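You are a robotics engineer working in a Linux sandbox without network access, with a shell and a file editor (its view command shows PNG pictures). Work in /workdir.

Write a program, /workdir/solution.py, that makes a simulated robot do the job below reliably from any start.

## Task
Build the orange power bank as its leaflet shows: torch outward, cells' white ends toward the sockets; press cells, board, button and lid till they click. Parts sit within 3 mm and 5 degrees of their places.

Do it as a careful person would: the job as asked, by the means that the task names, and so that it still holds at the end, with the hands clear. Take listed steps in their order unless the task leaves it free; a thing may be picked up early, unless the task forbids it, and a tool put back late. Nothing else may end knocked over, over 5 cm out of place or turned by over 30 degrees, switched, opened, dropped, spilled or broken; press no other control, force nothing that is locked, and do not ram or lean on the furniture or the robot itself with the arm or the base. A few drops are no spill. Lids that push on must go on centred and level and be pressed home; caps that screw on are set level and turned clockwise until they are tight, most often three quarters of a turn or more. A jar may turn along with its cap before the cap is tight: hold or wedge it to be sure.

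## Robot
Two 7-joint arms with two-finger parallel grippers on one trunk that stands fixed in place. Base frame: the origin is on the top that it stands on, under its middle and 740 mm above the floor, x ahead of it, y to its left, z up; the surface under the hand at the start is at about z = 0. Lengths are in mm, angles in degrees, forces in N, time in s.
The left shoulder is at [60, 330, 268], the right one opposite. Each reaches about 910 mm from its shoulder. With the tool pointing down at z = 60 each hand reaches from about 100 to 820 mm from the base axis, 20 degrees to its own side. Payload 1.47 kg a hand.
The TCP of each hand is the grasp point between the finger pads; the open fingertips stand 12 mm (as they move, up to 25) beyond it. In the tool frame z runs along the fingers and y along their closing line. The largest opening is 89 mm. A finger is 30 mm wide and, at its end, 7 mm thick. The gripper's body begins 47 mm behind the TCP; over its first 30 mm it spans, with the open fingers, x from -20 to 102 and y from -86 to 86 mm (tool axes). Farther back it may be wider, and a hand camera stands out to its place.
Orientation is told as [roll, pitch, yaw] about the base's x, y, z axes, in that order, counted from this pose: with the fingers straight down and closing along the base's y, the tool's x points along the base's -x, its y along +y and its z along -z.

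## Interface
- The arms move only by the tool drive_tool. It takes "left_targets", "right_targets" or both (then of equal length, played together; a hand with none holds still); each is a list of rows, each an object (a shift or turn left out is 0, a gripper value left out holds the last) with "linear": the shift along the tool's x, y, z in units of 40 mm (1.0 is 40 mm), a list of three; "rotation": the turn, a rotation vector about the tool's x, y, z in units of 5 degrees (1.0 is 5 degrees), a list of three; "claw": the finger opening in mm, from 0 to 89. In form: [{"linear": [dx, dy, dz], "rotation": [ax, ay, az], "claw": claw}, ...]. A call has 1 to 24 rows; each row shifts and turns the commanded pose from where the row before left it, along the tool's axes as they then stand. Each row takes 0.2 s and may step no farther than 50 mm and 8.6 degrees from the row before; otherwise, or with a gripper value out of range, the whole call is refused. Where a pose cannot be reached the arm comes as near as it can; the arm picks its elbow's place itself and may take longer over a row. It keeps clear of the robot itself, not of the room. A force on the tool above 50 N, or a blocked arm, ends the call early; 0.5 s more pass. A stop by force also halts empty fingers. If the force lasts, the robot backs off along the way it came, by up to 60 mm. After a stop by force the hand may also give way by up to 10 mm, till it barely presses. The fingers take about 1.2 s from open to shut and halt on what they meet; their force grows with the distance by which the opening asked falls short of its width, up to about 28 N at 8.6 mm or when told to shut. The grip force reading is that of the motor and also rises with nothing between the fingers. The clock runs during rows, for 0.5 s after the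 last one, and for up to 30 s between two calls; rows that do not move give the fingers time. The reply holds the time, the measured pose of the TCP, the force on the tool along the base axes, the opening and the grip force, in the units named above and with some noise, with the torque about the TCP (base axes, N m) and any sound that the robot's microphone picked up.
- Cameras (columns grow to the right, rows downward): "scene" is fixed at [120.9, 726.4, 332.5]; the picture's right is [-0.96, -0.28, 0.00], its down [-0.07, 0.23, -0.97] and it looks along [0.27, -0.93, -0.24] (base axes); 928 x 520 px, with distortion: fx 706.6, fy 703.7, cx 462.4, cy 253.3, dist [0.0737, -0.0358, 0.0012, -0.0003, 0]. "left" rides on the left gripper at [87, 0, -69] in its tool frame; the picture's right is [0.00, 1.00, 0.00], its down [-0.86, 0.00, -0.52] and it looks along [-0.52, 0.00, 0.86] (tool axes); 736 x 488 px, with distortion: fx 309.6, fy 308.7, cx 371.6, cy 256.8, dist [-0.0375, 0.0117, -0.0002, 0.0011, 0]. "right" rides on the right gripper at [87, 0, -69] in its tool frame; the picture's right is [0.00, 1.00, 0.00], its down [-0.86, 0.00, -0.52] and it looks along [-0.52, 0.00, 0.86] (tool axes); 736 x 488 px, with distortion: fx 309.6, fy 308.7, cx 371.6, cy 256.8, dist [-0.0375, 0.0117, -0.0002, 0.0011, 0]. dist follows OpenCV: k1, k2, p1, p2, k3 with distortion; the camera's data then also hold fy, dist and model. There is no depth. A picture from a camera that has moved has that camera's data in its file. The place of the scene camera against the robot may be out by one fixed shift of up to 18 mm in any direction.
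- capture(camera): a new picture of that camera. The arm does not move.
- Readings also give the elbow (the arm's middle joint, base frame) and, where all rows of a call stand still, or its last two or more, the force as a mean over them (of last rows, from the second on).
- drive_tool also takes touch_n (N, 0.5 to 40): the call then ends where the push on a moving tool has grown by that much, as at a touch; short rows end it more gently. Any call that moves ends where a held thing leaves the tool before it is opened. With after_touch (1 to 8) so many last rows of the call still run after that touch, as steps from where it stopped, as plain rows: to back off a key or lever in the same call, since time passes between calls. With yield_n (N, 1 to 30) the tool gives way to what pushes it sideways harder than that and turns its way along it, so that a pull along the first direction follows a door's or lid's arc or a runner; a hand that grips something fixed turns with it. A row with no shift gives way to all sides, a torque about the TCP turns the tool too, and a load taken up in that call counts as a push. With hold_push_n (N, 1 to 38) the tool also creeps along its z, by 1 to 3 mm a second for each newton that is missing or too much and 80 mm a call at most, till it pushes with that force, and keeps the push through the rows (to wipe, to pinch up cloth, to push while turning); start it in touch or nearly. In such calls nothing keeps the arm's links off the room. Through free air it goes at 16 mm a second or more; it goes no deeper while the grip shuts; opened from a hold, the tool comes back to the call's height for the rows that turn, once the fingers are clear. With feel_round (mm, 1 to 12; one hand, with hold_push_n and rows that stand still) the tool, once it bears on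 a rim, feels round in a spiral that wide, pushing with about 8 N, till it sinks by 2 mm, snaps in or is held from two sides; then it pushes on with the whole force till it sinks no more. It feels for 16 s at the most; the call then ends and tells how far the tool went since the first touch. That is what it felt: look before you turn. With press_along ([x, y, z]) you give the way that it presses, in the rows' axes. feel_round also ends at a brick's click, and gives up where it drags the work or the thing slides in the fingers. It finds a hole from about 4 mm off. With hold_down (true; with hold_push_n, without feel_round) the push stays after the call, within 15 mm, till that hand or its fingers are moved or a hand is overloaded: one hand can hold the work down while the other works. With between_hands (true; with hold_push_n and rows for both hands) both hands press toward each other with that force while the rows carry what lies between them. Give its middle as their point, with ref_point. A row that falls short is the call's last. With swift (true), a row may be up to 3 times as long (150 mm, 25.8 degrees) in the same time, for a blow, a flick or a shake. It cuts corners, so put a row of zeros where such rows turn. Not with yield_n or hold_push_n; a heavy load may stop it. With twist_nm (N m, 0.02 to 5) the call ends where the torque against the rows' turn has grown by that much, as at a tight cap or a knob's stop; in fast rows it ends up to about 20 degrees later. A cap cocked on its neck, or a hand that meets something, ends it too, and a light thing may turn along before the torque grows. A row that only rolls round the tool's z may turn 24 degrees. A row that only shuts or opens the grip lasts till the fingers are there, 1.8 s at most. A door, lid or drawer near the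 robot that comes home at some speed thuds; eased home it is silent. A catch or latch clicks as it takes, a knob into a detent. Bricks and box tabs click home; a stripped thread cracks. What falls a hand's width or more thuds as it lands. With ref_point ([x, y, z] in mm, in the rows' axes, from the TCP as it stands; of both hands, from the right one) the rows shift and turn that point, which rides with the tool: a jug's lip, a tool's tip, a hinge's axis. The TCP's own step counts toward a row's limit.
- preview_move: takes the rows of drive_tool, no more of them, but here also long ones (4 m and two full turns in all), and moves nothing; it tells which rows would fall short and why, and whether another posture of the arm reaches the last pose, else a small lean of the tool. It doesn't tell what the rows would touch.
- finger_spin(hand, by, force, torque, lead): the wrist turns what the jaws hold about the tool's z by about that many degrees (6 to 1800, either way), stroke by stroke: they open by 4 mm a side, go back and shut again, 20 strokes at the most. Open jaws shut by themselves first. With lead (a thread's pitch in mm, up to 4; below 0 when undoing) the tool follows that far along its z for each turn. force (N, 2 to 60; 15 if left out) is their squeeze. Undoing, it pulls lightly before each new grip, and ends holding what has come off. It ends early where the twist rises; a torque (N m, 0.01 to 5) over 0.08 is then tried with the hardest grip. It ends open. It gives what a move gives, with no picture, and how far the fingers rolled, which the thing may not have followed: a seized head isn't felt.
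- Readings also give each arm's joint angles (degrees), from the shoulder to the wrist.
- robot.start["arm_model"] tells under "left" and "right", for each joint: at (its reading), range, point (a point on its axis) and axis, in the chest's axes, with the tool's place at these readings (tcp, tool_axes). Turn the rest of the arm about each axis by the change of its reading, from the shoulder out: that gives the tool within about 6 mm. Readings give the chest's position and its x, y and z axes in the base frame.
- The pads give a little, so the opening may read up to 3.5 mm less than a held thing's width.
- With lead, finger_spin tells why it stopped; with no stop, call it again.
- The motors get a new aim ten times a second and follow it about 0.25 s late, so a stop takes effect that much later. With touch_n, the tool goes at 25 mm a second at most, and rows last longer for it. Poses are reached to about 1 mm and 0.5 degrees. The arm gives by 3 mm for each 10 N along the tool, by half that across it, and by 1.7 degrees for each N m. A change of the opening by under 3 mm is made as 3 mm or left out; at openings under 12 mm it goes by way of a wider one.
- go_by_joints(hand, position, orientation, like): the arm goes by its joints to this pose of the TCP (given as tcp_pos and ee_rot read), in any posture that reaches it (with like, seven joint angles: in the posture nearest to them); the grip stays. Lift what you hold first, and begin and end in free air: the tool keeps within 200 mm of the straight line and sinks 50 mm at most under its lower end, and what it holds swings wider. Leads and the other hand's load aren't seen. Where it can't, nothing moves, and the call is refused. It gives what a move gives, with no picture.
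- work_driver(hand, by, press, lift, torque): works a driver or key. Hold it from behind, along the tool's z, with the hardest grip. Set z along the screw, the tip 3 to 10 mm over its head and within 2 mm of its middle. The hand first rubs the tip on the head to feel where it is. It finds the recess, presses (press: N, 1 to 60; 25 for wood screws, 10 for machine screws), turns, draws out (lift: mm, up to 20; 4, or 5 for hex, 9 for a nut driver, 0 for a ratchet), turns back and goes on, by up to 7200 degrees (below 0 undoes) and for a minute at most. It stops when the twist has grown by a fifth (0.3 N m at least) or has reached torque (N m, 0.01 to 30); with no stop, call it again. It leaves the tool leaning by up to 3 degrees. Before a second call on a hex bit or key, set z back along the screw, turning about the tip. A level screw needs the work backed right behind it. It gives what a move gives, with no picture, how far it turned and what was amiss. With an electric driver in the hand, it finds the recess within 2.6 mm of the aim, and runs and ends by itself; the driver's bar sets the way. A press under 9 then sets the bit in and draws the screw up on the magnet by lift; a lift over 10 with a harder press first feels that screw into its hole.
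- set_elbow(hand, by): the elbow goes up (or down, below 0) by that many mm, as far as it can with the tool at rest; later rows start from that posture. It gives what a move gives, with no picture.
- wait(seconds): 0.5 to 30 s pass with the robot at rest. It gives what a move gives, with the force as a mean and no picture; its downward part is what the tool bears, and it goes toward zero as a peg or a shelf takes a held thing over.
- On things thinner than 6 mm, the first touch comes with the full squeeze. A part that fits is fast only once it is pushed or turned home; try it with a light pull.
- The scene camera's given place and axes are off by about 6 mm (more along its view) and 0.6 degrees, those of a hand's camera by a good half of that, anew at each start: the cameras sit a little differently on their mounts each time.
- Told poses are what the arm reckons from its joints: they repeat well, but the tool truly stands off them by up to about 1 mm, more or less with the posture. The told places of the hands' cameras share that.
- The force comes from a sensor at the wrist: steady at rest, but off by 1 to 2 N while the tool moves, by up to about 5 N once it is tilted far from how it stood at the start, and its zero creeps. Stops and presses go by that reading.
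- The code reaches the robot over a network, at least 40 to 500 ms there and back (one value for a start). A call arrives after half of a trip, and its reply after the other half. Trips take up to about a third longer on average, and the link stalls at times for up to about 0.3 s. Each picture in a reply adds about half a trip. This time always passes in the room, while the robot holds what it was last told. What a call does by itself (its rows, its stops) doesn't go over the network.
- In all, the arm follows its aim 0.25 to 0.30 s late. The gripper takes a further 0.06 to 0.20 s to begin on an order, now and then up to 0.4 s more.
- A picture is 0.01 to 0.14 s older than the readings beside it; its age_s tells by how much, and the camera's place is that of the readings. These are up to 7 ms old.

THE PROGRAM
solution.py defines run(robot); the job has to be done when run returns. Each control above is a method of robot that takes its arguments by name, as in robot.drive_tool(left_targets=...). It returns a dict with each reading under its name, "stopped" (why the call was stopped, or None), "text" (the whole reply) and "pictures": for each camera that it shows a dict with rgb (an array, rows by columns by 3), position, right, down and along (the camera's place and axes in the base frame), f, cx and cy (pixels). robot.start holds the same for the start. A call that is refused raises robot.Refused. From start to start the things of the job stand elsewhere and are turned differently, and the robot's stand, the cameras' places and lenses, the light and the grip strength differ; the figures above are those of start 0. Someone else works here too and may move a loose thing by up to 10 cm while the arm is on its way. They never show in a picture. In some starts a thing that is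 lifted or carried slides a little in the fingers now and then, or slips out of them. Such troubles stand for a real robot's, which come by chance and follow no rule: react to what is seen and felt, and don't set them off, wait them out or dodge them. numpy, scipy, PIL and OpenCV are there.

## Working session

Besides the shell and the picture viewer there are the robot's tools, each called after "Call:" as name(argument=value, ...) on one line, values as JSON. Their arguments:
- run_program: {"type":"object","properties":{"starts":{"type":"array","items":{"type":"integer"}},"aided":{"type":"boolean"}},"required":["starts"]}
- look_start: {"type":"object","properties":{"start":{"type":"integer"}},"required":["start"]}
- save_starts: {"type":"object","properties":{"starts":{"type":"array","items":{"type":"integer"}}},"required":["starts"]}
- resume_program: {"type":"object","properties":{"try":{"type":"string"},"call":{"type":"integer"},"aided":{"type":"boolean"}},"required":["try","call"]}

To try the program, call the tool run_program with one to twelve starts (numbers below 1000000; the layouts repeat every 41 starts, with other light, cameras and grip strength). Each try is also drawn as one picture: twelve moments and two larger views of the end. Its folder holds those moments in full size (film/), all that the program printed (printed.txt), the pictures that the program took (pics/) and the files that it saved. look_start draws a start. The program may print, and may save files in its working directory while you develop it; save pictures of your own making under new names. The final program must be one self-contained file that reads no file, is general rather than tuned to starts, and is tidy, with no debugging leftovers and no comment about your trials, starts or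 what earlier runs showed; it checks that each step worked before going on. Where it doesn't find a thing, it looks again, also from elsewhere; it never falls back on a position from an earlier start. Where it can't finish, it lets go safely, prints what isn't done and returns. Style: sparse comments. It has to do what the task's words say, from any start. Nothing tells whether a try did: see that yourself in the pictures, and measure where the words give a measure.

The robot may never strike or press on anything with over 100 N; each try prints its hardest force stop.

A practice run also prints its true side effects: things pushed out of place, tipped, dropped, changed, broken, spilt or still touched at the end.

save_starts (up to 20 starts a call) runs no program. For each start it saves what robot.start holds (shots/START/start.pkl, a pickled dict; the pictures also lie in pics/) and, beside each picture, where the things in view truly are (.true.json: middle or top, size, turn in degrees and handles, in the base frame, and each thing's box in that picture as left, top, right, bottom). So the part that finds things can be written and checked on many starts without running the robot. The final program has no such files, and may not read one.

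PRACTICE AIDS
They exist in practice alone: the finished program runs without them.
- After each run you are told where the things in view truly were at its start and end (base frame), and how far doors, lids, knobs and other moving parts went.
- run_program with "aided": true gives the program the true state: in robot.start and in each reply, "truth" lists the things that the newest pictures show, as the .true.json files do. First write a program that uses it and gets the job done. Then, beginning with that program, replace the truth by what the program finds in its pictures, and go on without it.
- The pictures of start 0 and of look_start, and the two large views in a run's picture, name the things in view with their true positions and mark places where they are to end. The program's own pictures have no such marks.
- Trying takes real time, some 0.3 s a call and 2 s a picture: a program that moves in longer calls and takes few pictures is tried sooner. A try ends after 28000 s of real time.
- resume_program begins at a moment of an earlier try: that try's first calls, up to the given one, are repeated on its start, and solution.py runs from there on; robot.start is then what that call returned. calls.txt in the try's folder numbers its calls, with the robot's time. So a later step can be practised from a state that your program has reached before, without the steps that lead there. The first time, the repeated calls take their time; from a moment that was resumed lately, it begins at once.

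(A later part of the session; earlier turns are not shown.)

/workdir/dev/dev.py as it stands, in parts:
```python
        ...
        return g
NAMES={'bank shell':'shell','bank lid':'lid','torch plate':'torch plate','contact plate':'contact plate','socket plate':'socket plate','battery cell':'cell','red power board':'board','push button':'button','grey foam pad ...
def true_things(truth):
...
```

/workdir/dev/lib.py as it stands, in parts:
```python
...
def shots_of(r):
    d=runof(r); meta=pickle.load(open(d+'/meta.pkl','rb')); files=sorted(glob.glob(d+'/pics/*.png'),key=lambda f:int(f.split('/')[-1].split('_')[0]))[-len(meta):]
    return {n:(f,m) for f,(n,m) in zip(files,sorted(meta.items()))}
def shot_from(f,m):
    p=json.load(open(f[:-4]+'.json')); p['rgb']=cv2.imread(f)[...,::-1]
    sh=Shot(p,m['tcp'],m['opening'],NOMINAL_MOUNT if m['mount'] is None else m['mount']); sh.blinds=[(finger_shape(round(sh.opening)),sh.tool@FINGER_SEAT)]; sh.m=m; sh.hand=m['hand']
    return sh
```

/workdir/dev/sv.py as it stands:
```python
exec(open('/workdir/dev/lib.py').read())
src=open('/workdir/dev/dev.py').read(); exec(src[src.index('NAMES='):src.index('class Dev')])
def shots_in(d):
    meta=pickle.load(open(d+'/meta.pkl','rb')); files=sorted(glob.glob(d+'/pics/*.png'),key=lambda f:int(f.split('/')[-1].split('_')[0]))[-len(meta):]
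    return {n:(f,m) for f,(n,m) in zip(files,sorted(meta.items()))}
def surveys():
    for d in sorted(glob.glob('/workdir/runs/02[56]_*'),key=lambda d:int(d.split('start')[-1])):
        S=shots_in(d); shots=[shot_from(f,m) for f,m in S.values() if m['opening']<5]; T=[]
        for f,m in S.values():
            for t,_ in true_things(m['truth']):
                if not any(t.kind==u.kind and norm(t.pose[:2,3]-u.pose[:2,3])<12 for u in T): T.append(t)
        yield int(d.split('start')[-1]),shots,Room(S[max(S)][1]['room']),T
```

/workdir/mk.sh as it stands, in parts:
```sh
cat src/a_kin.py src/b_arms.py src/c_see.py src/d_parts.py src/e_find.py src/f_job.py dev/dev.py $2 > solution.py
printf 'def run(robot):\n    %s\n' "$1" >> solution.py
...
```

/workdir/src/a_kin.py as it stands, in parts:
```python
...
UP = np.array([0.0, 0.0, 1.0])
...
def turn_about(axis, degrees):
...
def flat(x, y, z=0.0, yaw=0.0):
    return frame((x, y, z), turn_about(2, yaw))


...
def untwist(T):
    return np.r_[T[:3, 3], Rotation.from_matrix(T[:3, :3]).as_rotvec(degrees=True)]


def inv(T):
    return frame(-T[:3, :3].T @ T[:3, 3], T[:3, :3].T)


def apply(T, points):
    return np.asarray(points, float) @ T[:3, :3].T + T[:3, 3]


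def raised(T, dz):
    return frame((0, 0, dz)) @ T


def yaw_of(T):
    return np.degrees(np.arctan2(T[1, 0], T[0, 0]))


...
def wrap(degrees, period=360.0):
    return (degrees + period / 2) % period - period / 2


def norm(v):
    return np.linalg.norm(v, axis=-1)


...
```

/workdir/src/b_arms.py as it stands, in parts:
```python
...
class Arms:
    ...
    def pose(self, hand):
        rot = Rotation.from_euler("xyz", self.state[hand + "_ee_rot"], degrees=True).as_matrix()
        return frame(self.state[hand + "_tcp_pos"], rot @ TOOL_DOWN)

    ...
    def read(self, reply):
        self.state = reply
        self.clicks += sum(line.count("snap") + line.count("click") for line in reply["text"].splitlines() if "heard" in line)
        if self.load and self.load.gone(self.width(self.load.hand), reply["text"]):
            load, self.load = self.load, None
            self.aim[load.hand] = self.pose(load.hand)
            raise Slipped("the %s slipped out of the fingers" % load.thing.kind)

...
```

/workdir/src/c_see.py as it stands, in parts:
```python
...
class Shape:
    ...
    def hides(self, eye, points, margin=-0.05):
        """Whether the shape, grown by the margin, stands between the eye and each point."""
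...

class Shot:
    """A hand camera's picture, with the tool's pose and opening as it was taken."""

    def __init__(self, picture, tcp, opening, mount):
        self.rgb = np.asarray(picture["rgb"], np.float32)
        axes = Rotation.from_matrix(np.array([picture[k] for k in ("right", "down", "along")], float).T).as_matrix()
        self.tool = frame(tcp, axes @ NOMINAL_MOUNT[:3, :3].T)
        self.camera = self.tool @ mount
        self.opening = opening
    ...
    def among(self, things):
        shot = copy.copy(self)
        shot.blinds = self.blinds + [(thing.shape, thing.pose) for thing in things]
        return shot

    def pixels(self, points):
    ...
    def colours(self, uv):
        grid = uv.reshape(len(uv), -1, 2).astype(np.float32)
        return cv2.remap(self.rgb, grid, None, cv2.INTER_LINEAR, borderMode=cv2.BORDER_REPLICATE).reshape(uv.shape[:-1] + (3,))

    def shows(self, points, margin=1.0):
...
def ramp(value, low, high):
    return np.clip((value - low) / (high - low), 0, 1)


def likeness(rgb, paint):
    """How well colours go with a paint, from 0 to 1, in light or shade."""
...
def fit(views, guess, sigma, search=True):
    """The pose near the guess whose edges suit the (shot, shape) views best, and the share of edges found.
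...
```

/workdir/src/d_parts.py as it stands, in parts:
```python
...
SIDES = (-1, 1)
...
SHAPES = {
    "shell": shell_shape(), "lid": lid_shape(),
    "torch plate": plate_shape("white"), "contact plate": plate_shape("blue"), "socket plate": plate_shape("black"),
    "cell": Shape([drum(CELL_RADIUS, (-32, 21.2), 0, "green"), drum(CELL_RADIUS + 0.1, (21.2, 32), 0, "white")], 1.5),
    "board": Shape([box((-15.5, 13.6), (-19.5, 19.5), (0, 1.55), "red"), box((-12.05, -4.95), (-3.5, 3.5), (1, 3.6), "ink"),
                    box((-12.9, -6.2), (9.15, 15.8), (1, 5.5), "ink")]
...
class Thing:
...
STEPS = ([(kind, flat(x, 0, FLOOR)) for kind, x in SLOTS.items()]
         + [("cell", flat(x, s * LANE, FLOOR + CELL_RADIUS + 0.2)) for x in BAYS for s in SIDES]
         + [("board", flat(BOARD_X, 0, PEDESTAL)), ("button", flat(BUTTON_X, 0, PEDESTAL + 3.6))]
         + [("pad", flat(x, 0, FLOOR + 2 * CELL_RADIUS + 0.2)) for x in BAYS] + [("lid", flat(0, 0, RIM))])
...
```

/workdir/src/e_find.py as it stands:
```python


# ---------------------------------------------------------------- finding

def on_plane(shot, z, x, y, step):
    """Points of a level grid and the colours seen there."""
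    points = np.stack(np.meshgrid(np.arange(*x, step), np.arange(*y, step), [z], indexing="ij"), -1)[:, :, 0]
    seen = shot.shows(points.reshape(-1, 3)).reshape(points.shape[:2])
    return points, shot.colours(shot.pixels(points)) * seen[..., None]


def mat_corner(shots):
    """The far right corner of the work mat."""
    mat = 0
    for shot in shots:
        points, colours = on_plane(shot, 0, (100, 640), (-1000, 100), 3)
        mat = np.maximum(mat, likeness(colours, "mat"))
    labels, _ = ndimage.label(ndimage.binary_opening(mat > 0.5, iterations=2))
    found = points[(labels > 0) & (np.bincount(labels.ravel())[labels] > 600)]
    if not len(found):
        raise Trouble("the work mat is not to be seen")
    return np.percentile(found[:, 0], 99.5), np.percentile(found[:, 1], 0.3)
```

View /workdir/pics/t.png

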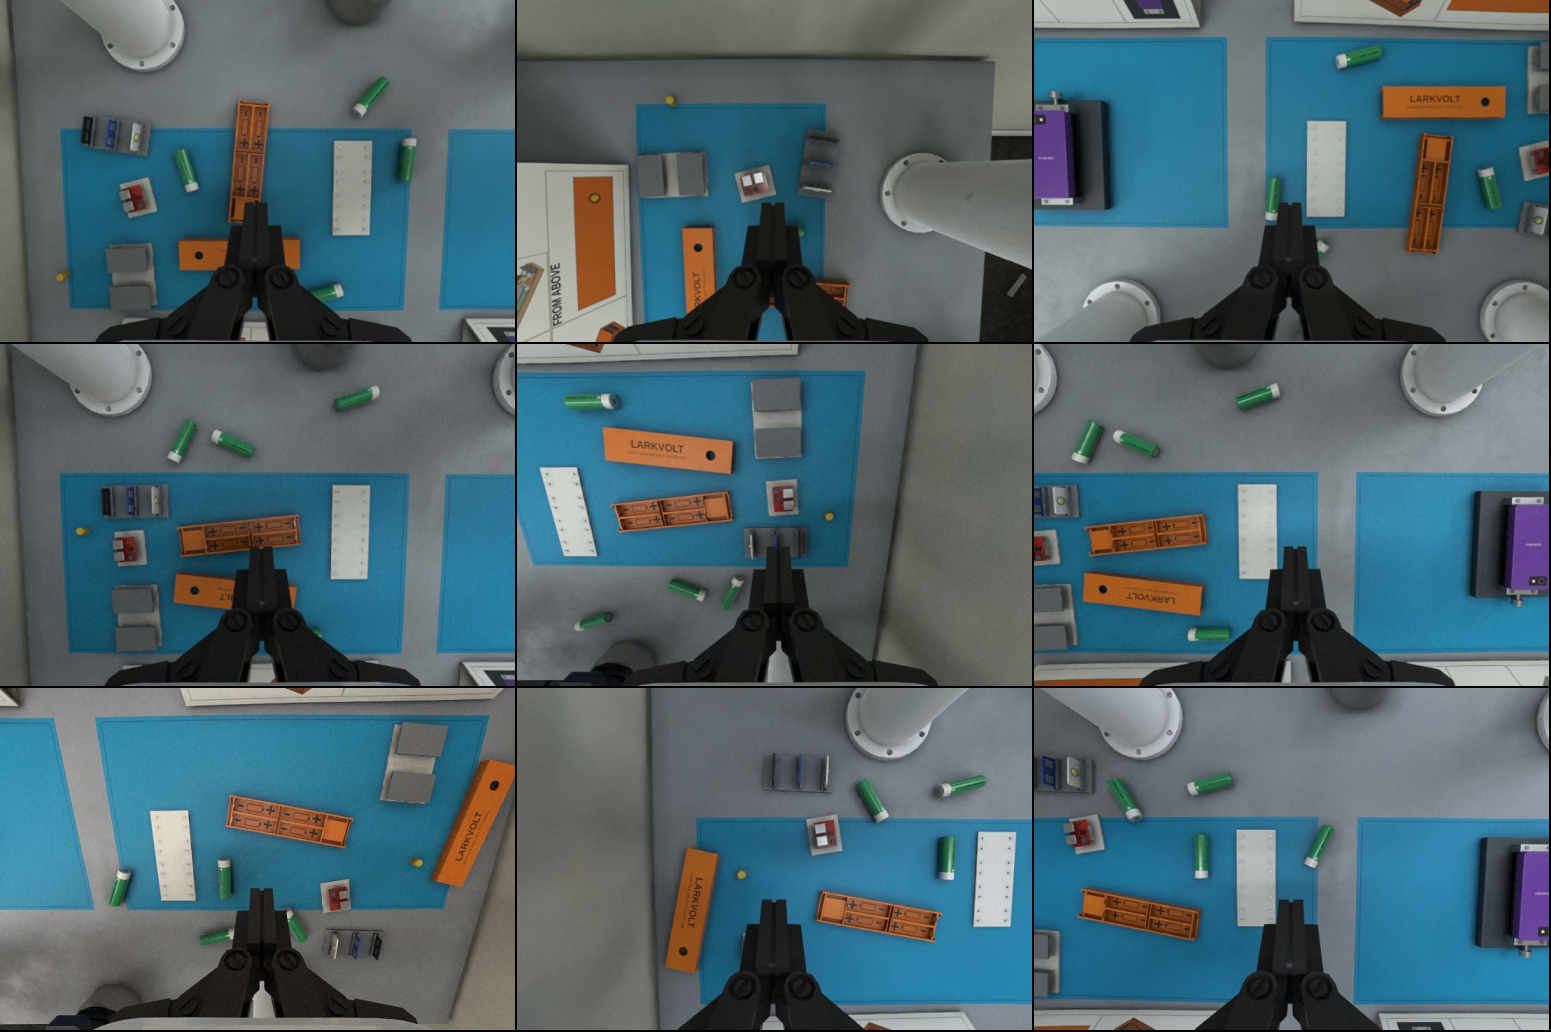

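```bash
cd /workdir && python3 - <<'E'
s=open('src/e_find.py').read()
s+='''

PATCHES = {
    "shell": [("orange", (-84, 84, 12), (-17, 17, 3), 7)],
    "lid": [("orange", (-84, 40, 8), (-17, 17, 3), 15), ("black", (60.5, 65.5, 2), (-2.5, 2.5, 2), 15)],
    "torch plate": [("white", (0, 0, 1), (-16, 16, 4), z) for z in (14, 18)],
    "contact plate": [("blue", (0, 0, 1), (-16, 16, 4), z) for z in (14, 18)],
    "socket plate": [("black", (0, 0, 1), (-16, 16, 4), z) for z in (14, 18)],
    "cell": [("green", (-27, 16, 6), (-4, 4, 2), 3), ("white", (25, 29, 2), (-4, 4, 2), 3)],
    "board": [("red", (-13, -3, 2), (-16, -7, 2), 1.5), ("red", (-3, -3, 1), (-16, 16, 4), 1.5), ("grey", (4, 11, 2), (-9, 9, 2), 8)],
    "button": [("yellow", (-3, 3, 2), (-3, 3, 2), z) for z in (4, 11)],
    "pad": [("grey", (-26, 26, 4), (-14, 14, 3), 3)],
    "cell rest": [("white", (-22, 22, 3), (-65, 65, 5), 4)],
}


class Pattern:
    """What a thing, with others on it, shows from above: painted spots, and spots astride its outline."""

    def __init__(self, things):
        self.spots, self.paints = np.zeros((0, 3)), np.zeros(0, str)
        for thing in things:
            bare = ~thing.shape.hides(1e4 * thing.pose[2, :3], apply(inv(thing.pose), self.spots), 1.0)
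            rows = [(paint, (x, y, z)) for paint, xs, ys, z in PATCHES[thing.kind] for x in np.linspace(*xs) for y in np.linspace(*ys)]
            self.spots = np.vstack([self.spots[bare], apply(thing.pose, [p for _, p in rows])])
            self.paints = np.r_[self.paints[bare], [paint for paint, _ in rows]]
        counts = np.array([np.sum(self.paints == paint) for paint in self.paints])
        self.weights = counts ** -0.6 / np.sum(counts ** -0.6)
        self.paint = PATCHES[things[0].kind][0][0]
        corners = apply(things[0].pose, things[0].shape.corners)
        low, high = corners.min(0), corners.max(0)
        self.half, middle = (high - low)[:2] / 2, (high + low)[:2] / 2
        ways = [(u, s) for s in SIDES for u in (-0.7, -0.25, 0.25, 0.7)]
        ways = np.array(ways + [way[::-1] for way in ways])
        outward = np.where(np.abs(ways) == 1, ways, 0)
        edge = middle + ways * self.half
        self.top = np.median(self.spots[self.paints == self.paint, 2])
        self.rim = np.vstack([np.c_[edge + outward * out, np.full(len(edge), z)]
                              for out, z in ((-np.minimum(3, self.half), self.top), (4, high[2]), (4, low[2]))])


class Chart:
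    """Pictures from well above the table, searched for the things of the job."""

    def __init__(self, shots, room):
        self.shots = shots
        self.x, self.y = (30, room.front + 25), (room.mat_right - 70, room.mat_right + 700)
        self.open, self.grounds = [], []
        for shot in shots:
            self.open.append(ndimage.binary_erosion(on_plane(shot, 10, self.x, self.y, 5)[1].any(2), iterations=2, border_value=1))
            small = cv2.resize(shot.rgb.astype(np.uint8), None, fx=0.25, fy=0.25, interpolation=cv2.INTER_AREA)
            self.grounds.append(cv2.resize(cv2.medianBlur(small, 41), tuple(shot.size.tolist())).astype(np.float32))

    def views(self, points):
        """For each picture: the points' colours, the ground's colours there, and how much they count."""
        i, j = (np.clip(np.rint((points[..., k] - span[0]) / 5), 0, self.open[0].shape[k] - 1).astype(int) for k, span in enumerate((self.x, self.y)))
        for shot, clear, ground in zip(self.shots, self.open, self.grounds):
            uv = shot.pixels(points).astype(np.float32)
            yield shot.colours(uv), sample(ground, uv), clear[i, j] * (350 / norm(points - shot.camera[:3, 3])) ** 4

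    def seeds(self, pattern, step):
        points = level_grid(pattern.top, self.x, self.y, step)
        votes, total = 0, 1e-3
        for colours, ground, weight in self.views(points):
            votes = votes + weight * likeness(colours, pattern.paint) * contrast(colours, ground)
            total = total + weight
        near = ndimage.binary_dilation(votes / total > 0.45, iterations=1 + int(0.5 * pattern.half.min() / step))
        return points[near][:, :2]

    def scores(self, pattern, places):
        """How well a pattern goes with the pictures at each (x, y, yaw)."""
        n = len(pattern.spots)
        points = np.vstack([pattern.spots, pattern.rim]) @ np.swapaxes(turn_about(2, places[:, 2]), 1, 2) + (places * [1, 1, 0])[:, None]
        sums = np.zeros((4, len(places)))
        for colours, _, weight in self.views(points.astype(np.float32)):
            painted = np.zeros((len(places), n))
            for paint in set(pattern.paints):
                painted[:, pattern.paints == paint] = likeness(colours[:, :n][:, pattern.paints == paint], paint)
            inner, *outer = np.split(colours[:, n:], 3, 1)
            edged = np.maximum(*(contrast(inner, o) for o in outer)) * np.maximum(likeness(inner, pattern.paint), 0.5)
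            w, v = weight[:, :n] * pattern.weights, np.min(np.split(weight[:, n:], 3, 1), 0) / edged.shape[1]
            sums += [(w * painted).sum(1), w.sum(1), (v * edged).sum(1), v.sum(1)]
        return sums[0] / (sums[1] + 0.03) * sums[2] / (sums[3] + 0.03)

    def candidates(self, pattern, count):
        """The best few separate poses for a pattern, with their scores."""
        step = np.clip(pattern.half.min() / 3.5, 2, 6)
        turn = min(45, np.degrees(2 * step / pattern.half.max()))
        places = np.array([(*p, yaw) for p in self.seeds(pattern, step) for yaw in np.arange(0, 360, turn)]).reshape(-1, 3)
        scores = np.concatenate([self.scores(pattern, places[i:i + 4000]) for i in range(0, len(places), 4000)] + [[]])
        nearby = np.array(list(itertools.product((0, -1, 1, -2, 2), repeat=3))) * [step, step, turn] / 4
        found = []
        while len(found) < count and len(scores) and scores.max() > 0.2:
            tries = places[np.argmax(scores)] + nearby
            finer = self.scores(pattern, tries)
            x, y, yaw = tries[np.argmax(finer)]
            found.append((finer.max(), flat(x, y, 0, yaw)))
            scores[(np.abs(apply(inv(found[-1][1]), places * [1, 1, 0])[:, :2]) < np.maximum(pattern.half, 8)).all(1)] = 0
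        return found
'''
s=s.replace('''def on_plane(shot, z, x, y, step):
    """Points of a level grid and the colours seen there."""
    points = np.stack(np.meshgrid(np.arange(*x, step), np.arange(*y, step), [z], indexing="ij"), -1)[:, :, 0]
''','''def level_grid(z, x, y, step):
    return np.stack(np.meshgrid(np.arange(*x, step), np.arange(*y, step), [z], indexing="ij"), -1)[:, :, 0]


def contrast(a, b):
    return ramp(norm(a - b) / (np.minimum(a, b).mean(-1) + 40), 0.12, 0.3)


def on_plane(shot, z, x, y, step):
    """Points of a level grid and the colours seen there."""
    points = level_grid(z, x, y, step)
''')
open('src/e_find.py','w').write(s)
s=open('src/c_see.py').read()
s=s.replace('''        grid = uv.reshape(len(uv), -1, 2).astype(np.float32)
        return cv2.remap(self.rgb, grid, None, cv2.INTER_LINEAR, borderMode=cv2.BORDER_REPLICATE).reshape(uv.shape[:-1] + (3,))
''','''        return sample(self.rgb, uv)
''')
s=s.replace('''class Shot:''','''def sample(image, uv):
    grid = uv.reshape(len(uv), -1, 2).astype(np.float32)
    return cv2.remap(image, grid, None, cv2.INTER_LINEAR, borderMode=cv2.BORDER_REPLICATE).reshape(uv.shape[:-1] + (3,))


class Shot:''')
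open('src/c_see.py','w').write(s)
E
cat > dev/sv1.py <<'E'
exec(open('/workdir/dev/sv.py').read()); exec(open('/workdir/src/e_find.py').read())
Z={'shell':0,'lid':0,'torch plate':4,'contact plate':4,'socket plate':4,'cell':9.25,'board':13,'button':0,'pad':13,'cell rest':0}
sel=list(map(int,sys.argv[1:]))
for s,shots,room,T in surveys():
    if sel and s not in sel: continue
    t0=time.time(); C=Chart(shots,room); print('==',s,'%.1f'%(time.time()-t0))
    for k,z in Z.items():
        t0=time.time(); n={'cell':4,'pad':2,'shell':2,'lid':2}.get(k,1); F=C.candidates(Pattern([Thing(k,flat(0,0,z))]),n+2); o=[]
        for sc,P in F:
            t=min([t for t in T if t.kind==k],key=lambda t:norm(t.pose[:2,3]-P[:2,3])); d=norm(t.pose[:2,3]-P[:2,3])
            o.append('%.2f[%.0f,%.0f]'%(sc,d,wrap(yaw_of(t.pose)-yaw_of(P))) if d<15 else '(%.2f)'%sc)
        print('  ',k,'%.1fs'%(time.time()-t0),*o)
E
python3 dev/sv1.py 1 54 57
```

```text
== 1 0.1
   shell 1.5s 0.96[0,-179] (0.92) (0.60) (0.57)
   lid 1.4s 0.92[2,0] (0.78) (0.51) (0.42)
   torch plate 15.9s 0.97[2,1] (0.96) (0.96)
   contact plate 0.1s 0.94[1,-2] (0.25)
   socket plate 4.3s 0.96[1,-2] (0.82) (0.81)
   cell 1.0s 0.86[2,-4] 0.79[1,0] 0.76[3,2] 0.75[2,2] (0.47) 0.45[13,-29]
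   board 0.1s 0.63[2,2] (0.58) (0.27)
   button 0.1s 0.94[1,-79] 0.44[6,99] 0.37[9,-98]
   pad 2.1s 0.89[3,4] 0.80[3,-177] (0.76) (0.77)
   cell rest 4.9s 0.97[0,178] (0.73) (0.51)
== 54 0.1
   shell 1.5s (0.95) 0.97[0,179] (0.46) (0.45)
   lid 1.3s 0.95[2,1] (0.62) (0.41) (0.40)
   torch plate 16.0s 0.97[5,5] (0.95) (0.95)
   contact plate 0.2s 0.90[0,-0] 0.42[8,28] (0.36)
   socket plate 3.7s 0.95[1,-3] (0.61) 0.61[13,-140]
   cell 1.0s 0.85[2,-2] 0.79[3,-1] 0.78[4,4] 0.68[1,1] 0.48[12,-20] 0.49[10,18]
   board 0.1s 0.80[1,5] (0.37) (0.34)
   button 0.1s 0.95[2,126] 0.34[6,-62]
   pad 2.1s 0.96[5,-2] 0.95[2,3] (0.86) (0.63)
   cell rest 5.3s 0.97[2,-179] (0.71) (0.55)
== 57 0.1
   shell 1.5s 0.97[1,180] (0.94) (0.71) (0.67)
   lid 1.3s 0.94[2,1] (0.73) (0.67) (0.58)
   torch plate 15.5s 0.95[5,-160] (0.95) (0.95)
   contact plate 0.1s 0.93[1,-180] (0.34) (0.27)
   socket plate 2.1s 0.94[4,-180] (0.71) (0.57)
   cell 1.0s 0.81[3,-1] 0.80[1,-3] 0.81[2,-1] 0.78[2,2] 0.53[9,-14] 0.45[10,-17]
   board 0.1s 0.77[2,-3] 0.48[15,177] (0.38)
   button 0.1s 0.96[1,-130]
   pad 2.0s (0.84) (0.81) 0.90[5,-179] 0.76[12,-179]
   cell rest 4.9s 0.97[1,-177] (0.79) (0.60)
```

```bash
cd /workdir && python3 - <<'E'
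s=open('src/e_find.py').read()
a=s.index('    def candidates(self')
s=s[:a]+'''    def candidates(self, pattern, count, others):
        """The best few poses for a pattern, apart from each other and from other things, with their scores."""
        step = np.clip(pattern.half.min() / 3.5, 2, 6)
        turn = min(45, np.degrees(2 * step / pattern.half.max()))
        seeds = self.seeds(pattern, step)
        for thing in others:
            seeds = seeds[~beneath(thing, seeds, 0.5 * pattern.half.min() + 2)]
        places = np.array([(x, y, yaw) for x, y, _ in seeds for yaw in np.arange(0, 360, turn)]).reshape(-1, 3)
        scores = np.concatenate([self.scores(pattern, places[i:i + 4000]) for i in range(0, len(places), 4000)] + [[]])
        nearby = np.array(list(itertools.product((0, -1, 1, -2, 2), repeat=3))) * [step, step, turn] / 4
        found = []
        while len(found) < count and len(scores) and scores.max() > 0.25:
            tries = places[np.argmax(scores)] + nearby
            finer = self.scores(pattern, tries)
            x, y, yaw = tries[np.argmax(finer)]
            found.append((finer.max(), flat(x, y, 0, yaw)))
            inside = np.abs(apply(inv(found[-1][1]), places * [1, 1, 0])[:, :2])
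            scores[(inside < pattern.half + max(0.7 * pattern.half.min(), 6)).all(1)] = 0
        return found

    def measure(self, kind, guess, cover=()):
        round_or_tilted = {"button": (0.02, 0.02, 0.02), "cell": (0.02, 1.5, 4)}.get(kind, (0.02, 0.02, 4))
        views = [(shot.among([Thing(t.kind, guess @ t.pose) for t in cover]), SHAPES[kind]) for shot in self.shots]
        return fit(views, guess, (3, 3, 2 if kind == "cell" else 1, *round_or_tilted))

    def find(self, kind, stance, others, count=1, cover=(), turns=(0,)):
        """Up to so many things of a kind that stand in this way, with the given parts on them."""
        found = []
        for score, place in self.candidates(Pattern([Thing(kind, stance), *cover]), count + 1, others):
            pose, share = max((self.measure(kind, place @ flat(0, 0, 0, turn) @ stance, cover) for turn in turns), key=lambda f: f[1])
            self.note(kind, score, share, pose)
            if score > 0.4 and share > 0.45:
                found.append((score + share, Thing(kind, pose)))
        return [thing for _, thing in sorted(found, key=lambda f: -f[0])[:count]]
'''
s=s.replace("return points[near][:, :2]","return points[near]")
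s=s.replace('''def contrast(a, b):''','''def beneath(thing, points, margin):
    """Whether points lie straight over or under a thing, grown by the margin."""
    points = apply(inv(thing.pose), np.asarray(points) * [1, 1, 0] - 20 * UP)
    return thing.shape.hides(1e5 * thing.pose[2, :3], points, margin)


def contrast(a, b):''')
s=s.replace("bare = ~thing.shape.hides(1e4 * thing.pose[2, :3], apply(inv(thing.pose), self.spots), 1.0)","bare = ~beneath(thing, self.spots, 1.0)")
s=s.replace('''    "cell rest": [("white", (-22, 22, 3), (-65, 65, 5), 4)],
''','''    "cell rest": [("white", (-22, 22, 3), (-65, 65, 5), 4)],
    "pad rest": [("grey", (-28, 28, 4), (-45, 45, 6), 8)],
''')
open('src/e_find.py','w').write(s)
E
cat > dev/sv1.py <<'E'
exec(open('/workdir/dev/sv.py').read()); exec(open('/workdir/src/e_find.py').read())
sel=list(map(int,sys.argv[1:]))
for s,shots,room,T in surveys():
    if sel and s not in sel: continue
    t0=time.time(); C=Chart(shots,room); o=[]
    def note(k,sc,share,P):
        t=min([t for t in T if t.kind==k],key=lambda t:norm(t.pose[:2,3]-P[:2,3])); d=norm(t.pose[:2,3]-P[:2,3])
        o.append(k[:4]+(' %.2f/%.2f[%.0f,%.0f,%.0f]'%(sc,share,d,t.pose[2,3]-P[2,3],wrap(yaw_of(t.pose)-yaw_of(P),{'button':.01,'cell rest':180,'pad rest':180,'contact plate':180}.get(k,360))) if d<15 else '(%.2f/%.2f)'%(sc,share)))
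    C.note=note; F=[]
    F+=C.find('shell',flat(0,0),F,turns=(0,180)); F+=C.find('lid',flat(0,0),F); R=C.find('cell rest',flat(0,0),F)
    F+=C.find('cell',flat(0,0,9.25),F,4); F+=R; P=C.find('contact plate',flat(0,0,4),F); F+=[Thing('plate rest',raised(p.pose,-4)) for p in P]
    F+=C.find('board',flat(0,0,13),F); F+=C.find('button',flat(0,0),F); F+=C.find('pad rest',flat(0,0),F)
    print(s,'%.0fs'%(time.time()-t0),np.round(np.array(mat_corner(shots))),*o)
E
python3 dev/sv1.py 0 1 2 3 5 6 7 8 9 10 > /tmp/a.txt & python3 dev/sv1.py 45 52 53 54 55 56 57 58 59 60 > /tmp/b.txt; wait; cat /tmp/a.txt /tmp/b.txt
```

```text
0 14s [ 511. -418.] shel 0.97/0.97[1,-1,0] shel(0.92/0.48) lid 0.93/0.93[1,-0,1] lid(0.48/0.27) cell 0.97/0.96[1,-1,-0] cell(0.73/0.56) cell 0.79/0.82[2,1,-0] cell 0.77/0.83[1,-0,0] cell 0.82/0.92[1,-1,-0] cell 0.69/0.92[1,-1,1] cell(0.40/0.25) cont 0.91/0.66[1,-3,1] cont 0.76/0.53[3,-2,1] boar 0.85/0.95[1,-0,-1] butt 0.96/0.85[2,-0,0] pad  0.96/0.55[1,-1,0] pad (0.67/0.19)
1 12s [ 508. -469.] shel 0.96/0.95[0,-1,0] shel(0.92/0.46) lid 0.92/0.80[1,-0,-0] lid(0.30/0.10) cell 0.97/0.99[0,0,-0] cell(0.73/0.57) cell 0.86/0.87[0,1,-0] cell 0.79/0.90[0,-0,-0] cell 0.76/0.96[0,1,0] cell 0.75/0.78[1,4,0] cont 0.94/0.78[1,0,-1] boar 0.63/0.87[1,-0,-1] butt 0.94/0.94[2,-1,-0] pad  0.88/0.62[0,-1,0] pad (0.63/0.16)
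2 12s [ 511. -421.] shel 0.95/0.98[1,-2,0] shel(0.84/0.49) lid 0.84/0.90[1,-0,-0] cell 0.97/0.97[1,-0,-0] cell(0.61/0.41) cell 0.84/0.76[1,-0,-0] cell 0.79/0.88[0,-1,0] cell 0.81/0.85[1,0,-0] cell 0.77/0.84[1,-1,0] cell(0.35/0.19) cont 0.90/0.60[0,-0,-2] cont 0.48/0.40[12,-1,0] boar 0.79/0.90[1,-1,-1] butt 0.90/0.90[1,-2,-0] pad  0.94/0.60[0,-1,-0] pad (0.66/0.24)
3 12s [ 460. -667.] shel 0.97/0.93[2,-2,-1] shel(0.97/0.39) lid 0.97/0.67[2,0,0] lid(0.32/0.07) cell 0.96/0.94[2,-0,0] cell(0.76/0.48) cell 0.84/0.96[3,1,0] cell 0.79/0.81[1,0,1] cell 0.78/0.70[2,-0,0] cell 0.75/0.65[1,-0,1] cont 0.60/0.56[1,2,-1] boar 0.67/0.77[0,1,-1] butt 0.94/0.91[1,0,-0] pad  0.92/0.46[2,-0,-0] pad (0.60/0.19)
5 10s [ 508. -716.] shel 0.97/0.89[1,-0,-0] shel(0.94/0.41) lid 0.94/0.90[1,3,1] cell 0.95/1.00[1,2,0] cell(0.71/0.64) cell 0.80/0.99[1,0,-0] cell 0.76/0.66[2,1,1] cell 0.74/0.84[2,2,0] cell 0.67/0.68[3,6,-0] cell(0.32/0.15) cont 0.85/0.61[3,0,0] boar 0.86/0.74[2,1,-1] butt 0.95/0.86[1,1,0] pad  0.85/0.58[1,2,1] pad (0.71/0.25)
6 11s [ 511. -418.] shel 0.97/0.95[0,-1,0] shel(0.82/0.52) lid 0.85/0.91[1,2,-0] cell 0.97/0.98[0,0,0] cell(0.69/0.30) cell 0.82/0.91[1,0,0] cell 0.80/0.85[0,1,-0] cell 0.79/0.91[1,0,-0] cell 0.63/0.74[0,1,-1] cell(0.38/0.25) cont 0.90/0.67[0,0,-2] cont 0.57/0.33[14,-1,22] boar 0.70/0.84[1,1,-0] butt 0.96/0.93[1,1,0] pad  0.91/0.54[1,0,-0] pad (0.66/0.24)
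7 12s [ 511. -418.] shel 0.97/0.98[1,-0,0] shel(0.90/0.48) lid 0.92/0.94[1,1,0] cell 0.97/0.97[1,0,-0] cell(0.71/0.26) cell 0.84/0.84[1,1,0] cell 0.84/0.89[1,1,0] cell 0.85/0.88[1,1,0] cell 0.77/0.86[1,1,-0] cell(0.33/0.16) cont 0.93/0.72[1,-3,1] cont 0.48/0.59[1,-3,6] boar 0.79/0.93[1,1,-0] butt 0.96/0.94[1,0,-0] pad  0.96/0.54[2,0,0] pad (0.78/0.24)
8 11s [ 508. -520.] shel(0.95/0.50) shel 0.96/0.94[0,-1,-0] lid 0.95/0.92[1,0,0] lid(0.46/0.10) cell 0.96/1.00[0,0,0] cell(0.67/0.54) cell 0.81/0.89[1,1,0] cell 0.81/0.99[1,1,-0] cell 0.79/0.78[1,-0,0] cell(0.34/0.13) cont 0.88/0.63[1,-1,1] boar 0.83/0.89[1,1,0] butt 0.96/0.94[1,1,0] pad  0.85/0.52[1,-0,-0] pad (0.63/0.13)
9 12s [ 457. -421.] shel 0.96/0.91[0,-1,-0] shel(0.95/0.47) lid 0.95/0.95[1,-0,-0] cell 0.94/0.96[1,-1,-0] cell(0.70/0.26) cell 0.88/0.70[1,-1,-0] cell 0.80/0.89[1,0,1] cell 0.76/0.75[0,-1,-0] cell 0.74/0.68[0,2,0] cont 0.89/0.60[1,-0,0] cont 0.68/0.60[1,-0,0] boar 0.86/0.92[1,-0,0] butt 0.92/0.86[1,-1,0] pad  0.96/0.58[1,-1,0] pad (0.68/0.21)
10 13s [ 511. -421.] shel 0.97/0.95[0,-1,0] shel(0.94/0.52) lid 0.95/0.95[0,-0,0] lid(0.34/0.14) cell 0.97/0.98[0,-0,0] cell(0.86/0.63) cell 0.82/0.87[0,1,-0] cell 0.81/0.83[1,0,-1] cell 0.77/0.81[1,0,1] cell 0.80/0.75[1,1,0] cell(0.35/0.19) cont 0.93/0.69[1,0,1] cont 0.35/0.31[5,0,20] boar 0.84/0.93[0,-0,1] butt 0.97/0.90[1,-0,-0] pad  0.96/0.58[0,-2,-0] pad (0.66/0.25)
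45 14s [ 511. -418.] shel 0.97/0.91[1,1,-0] shel(0.81/0.43) lid 0.81/0.76[1,1,-179] cell 0.87/0.89[0,-1,-0] cell(0.64/0.31) cell 0.84/0.81[1,0,0] cell 0.78/0.73[0,-0,-0] cell 0.75/0.83[1,1,-0] cell 0.72/0.59[0,0,0] cell(0.34/0.34) cont 0.92/0.64[1,-1,-0] boar 0.83/0.83[1,0,-0] butt 0.94/0.97[1,0,0] pad  0.96/0.47[5,-1,-0] pad (0.64/0.23)
52 12s [ 508. -418.] shel 0.97/0.90[1,-1,0] shel(0.95/0.50) lid 0.95/0.95[1,1,-0] cell 0.95/0.95[0,-1,0] cell(0.60/0.39) cell 0.81/0.87[1,-0,0] cell 0.81/0.86[1,-0,-0] cell 0.80/0.84[1,-0,-1] cont 0.94/0.75[1,-4,0] cont 0.77/0.60[1,-1,1] boar 0.69/0.87[1,-0,-0] butt 0.92/0.96[1,1,0] pad  0.96/0.58[2,-1,-0] pad (0.66/0.22)
53 14s [ 511. -418.] shel 0.95/0.89[2,-1,-0] shel(0.95/0.32) lid 0.91/0.59[2,0,-0] lid(0.39/0.21) cell 0.95/0.83[2,-0,0] cell(0.66/0.34) cell 0.81/0.73[3,0,0] cell 0.79/0.62[3,-1,0] cell 0.76/0.77[2,3,0] cell 0.76/0.63[3,-1,0] cont 0.68/0.59[3,-1,-0] cont(0.32/0.23) boar 0.69/0.77[3,0,-0] butt 0.83/0.67[3,1,0] pad  0.94/0.54[4,-0,1] pad (0.65/0.23)
54 13s [ 508. -421.] shel(0.95/0.46) shel 0.97/0.97[1,-0,0] lid 0.95/0.95[1,1,1] cell 0.97/0.97[1,0,0] cell(0.71/0.32) cell 0.85/0.89[1,1,1] cell 0.79/0.82[1,1,1] cell 0.78/0.91[1,2,0] cell 0.68/0.91[1,2,0] cell(0.39/0.22) cont 0.90/0.79[1,-4,-0] cont 0.42/0.26[8,1,26] boar 0.80/0.95[1,1,-1] butt 0.95/0.95[1,0,0] pad  0.96/0.54[1,0,-0] pad (0.70/0.20)
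55 12s [ 511. -418.] shel 0.97/0.96[1,-1,0] shel(0.95/0.48) lid 0.95/0.99[0,0,-0] lid(0.35/0.06) cell 0.97/0.97[0,0,-0] cell(0.82/0.57) cell 0.82/0.90[0,1,0] cell 0.77/0.77[1,0,-0] cell 0.75/0.85[1,2,-1] cell 0.76/0.87[1,1,-0] cell 0.33/0.14[15,0,-34] cont 0.53/0.59[1,1,-1] boar 0.80/0.94[1,-0,-0] butt 0.97/0.94[1,-0,0] pad  0.96/0.63[2,-1,0] pad (0.69/0.24)
56 13s [ 511. -418.] shel(0.95/0.54) shel 0.96/0.97[1,-0,-0] lid 0.95/0.97[1,1,0] lid(0.36/0.11) cell 0.97/0.99[1,1,-0] cell(0.70/0.40) cell 0.88/0.93[1,0,0] cell 0.86/0.91[2,0,1] cell 0.81/0.91[1,1,-0] cell 0.81/0.89[1,0,-0] cont 0.93/0.74[1,0,0] cont 0.44/0.52[13,0,0] boar 0.80/0.94[1,0,0] butt 0.94/0.96[2,1,-0] pad  0.86/0.57[1,0,0] pad (0.68/0.25)
57 12s [ 511. -616.] shel 0.97/0.96[1,-1,0] shel(0.94/0.53) lid 0.94/0.99[1,1,-0] lid(0.32/0.12) cell 0.97/0.95[0,-0,-0] cell(0.79/0.36) cell 0.81/0.92[0,0,-0] cell 0.80/0.85[1,0,-1] cell 0.81/0.82[1,1,-0] cell 0.78/0.94[1,1,1] cont 0.93/0.74[1,1,1] boar 0.77/0.92[1,0,-0] butt 0.96/0.97[1,-0,0] pad  0.90/0.55[2,-2,0] pad (0.64/0.16)
58 11s [ 508. -622.] shel 0.97/0.95[1,-1,0] shel(0.95/0.43) lid 0.91/0.83[0,1,-1] cell 0.97/1.00[1,-0,-0] cell(0.75/0.51) cell 0.80/0.95[1,-0,-0] cell 0.81/0.86[1,0,-0] cell 0.79/0.78[1,0,1] cell 0.73/0.84[1,2,0] cell(0.36/0.18) cont 0.82/0.72[0,-1,-1] boar 0.78/0.89[0,0,1] butt 0.94/1.00[2,1,-0] pad  0.73/0.54[1,-1,-1] pad (0.59/0.17)
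59 12s [ 508. -418.] shel 0.98/0.93[0,-1,-0] shel(0.95/0.50) lid 0.95/0.91[1,1,0] cell 0.97/0.97[1,-0,-0] cell(0.71/0.54) cell 0.79/0.84[1,0,0] cell(0.81/0.56) cell 0.79/0.92[1,1,-0] cell 0.63/0.64[0,0,0] cell 0.54/0.17[14,0,-53] cont 0.92/0.49[0,-0,-0] cont 0.79/0.47[0,-0,-1] boar 0.70/0.91[0,-0,-0] butt 0.94/0.90[1,-0,-0] pad  0.86/0.56[1,-1,0] pad (0.67/0.22)
60 11s [ 511. -421.] shel 0.96/0.92[2,-1,0] shel(0.93/0.42) lid 0.92/0.65[1,-1,-1] cell 0.87/0.83[1,-0,-0] cell(0.64/0.32) cell 0.82/0.72[1,0,-0] cell 0.79/0.81[2,-1,-0] cell 0.73/0.70[1,0,0] cont 0.93/0.60[2,-1,-1] cont 0.55/0.34[3,-1,10] boar 0.55/0.68[1,-1,-1] butt 0.82/0.78[1,-1,0] pad  0.96/0.54[1,-3,1] pad (0.64/0.21)
```

```bash
cd /workdir && python3 - <<'E'
exec(open('/workdir/dev/lib.py').read())
S=shots_of(19)
for n,(f,m) in S.items():
    if n<350: continue
    fs=[b for w,k,a,b in m['fits'] if w=='shell']
    if not fs: continue
    sh=shot_from(f,m); P=fs[0]; o=[]
    for kind,seat in (STEPS[7],STEPS[8]):
        if kind=='button' and n<404: continue
        pose,share=fit([(sh,SHAPES[kind])],P@seat,[1.5,1.5,.5,.02,.02,.02 if kind=='button' else 1.5])
        o.append((kind,untwist(inv(P@seat)@pose)[[0,1,2,5]],round(share,2)))
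    print(n,apply(inv(P),sh.camera[:3,3]).round(),*o)
E
```

```text
354 [164.   1. 147.] ('board', array([-0.82, -0.33,  0.07, -0.11]), np.float64(0.68))
390 [168.   0. 155.] ('board', array([ 0.03, -0.09, -0.27, -0.24]), np.float64(0.72))
393 [164.   1. 131.] ('board', array([ 0.44, -0.05,  0.02, -0.3 ]), np.float64(0.64))
404 [163.   0. 154.] ('board', array([-0.4 , -0.07, -0.22, -0.34]), np.float64(0.63)) ('button', array([-0.7 , -0.24, -0.02,  0.  ]), np.float64(0.76))
433 [ 42.   2. 154.] ('board', array([-0.88,  0.13, -0.03,  0.22]), np.float64(0.84)) ('button', array([-0.11, -0.05,  0.02, -0.  ]), np.float64(0.82))
436 [ 41.   1. 130.] ('board', array([-0.8 ,  0.15, -0.  ,  0.23]), np.float64(0.74)) ('button', array([0., 0., 0., 0.]), 0.0)
447 [ 41.   3. 154.] ('board', array([-0.85,  0.18, -0.09,  0.19]), np.float64(0.88)) ('button', array([-0.01, -0.08,  0.01, -0.  ]), np.float64(0.76))
470 [112.   2. 154.] ('board', array([-0.31, -0.02, -0.13, -0.69]), np.float64(0.74)) ('button', array([ 0.23,  0.1 ,  0.17, -0.  ]), np.float64(0.78))
473 [113.   1. 130.] ('board', array([-0.19, -0.04, -0.02, -0.42]), np.float64(0.71)) ('button', array([ 0.38,  0.05,  0.11, -0.  ]), np.float64(0.77))
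484 [112.   1. 154.] ('board', array([-0.35,  0.03, -0.12, -0.55]), np.float64(0.74)) ('button', array([ 0.18,  0.1 ,  0.14, -0.  ]), np.float64(0.79))
512 [ 96.   2. 150.] ('board', array([-0.13,  0.1 , -0.  ,  0.11]), np.float64(0.0)) ('button', array([ 0.56,  0.04, -0.02,  0.  ]), np.float64(0.0))
523 [ 95.   1. 148.] ('board', array([ 0.11, -1.03, -0.02,  0.01]), np.float64(0.04)) ('button', array([ 0.51,  0.92, -0.06,  0.  ]), np.float64(0.41))
558 [-93.  -1. 152.] ('board', array([-1.4 , -0.18, -0.14, -0.57]), np.float64(0.19)) ('button', array([-0.13,  0.12, -0.02, -0.  ]), np.float64(0.0))
```

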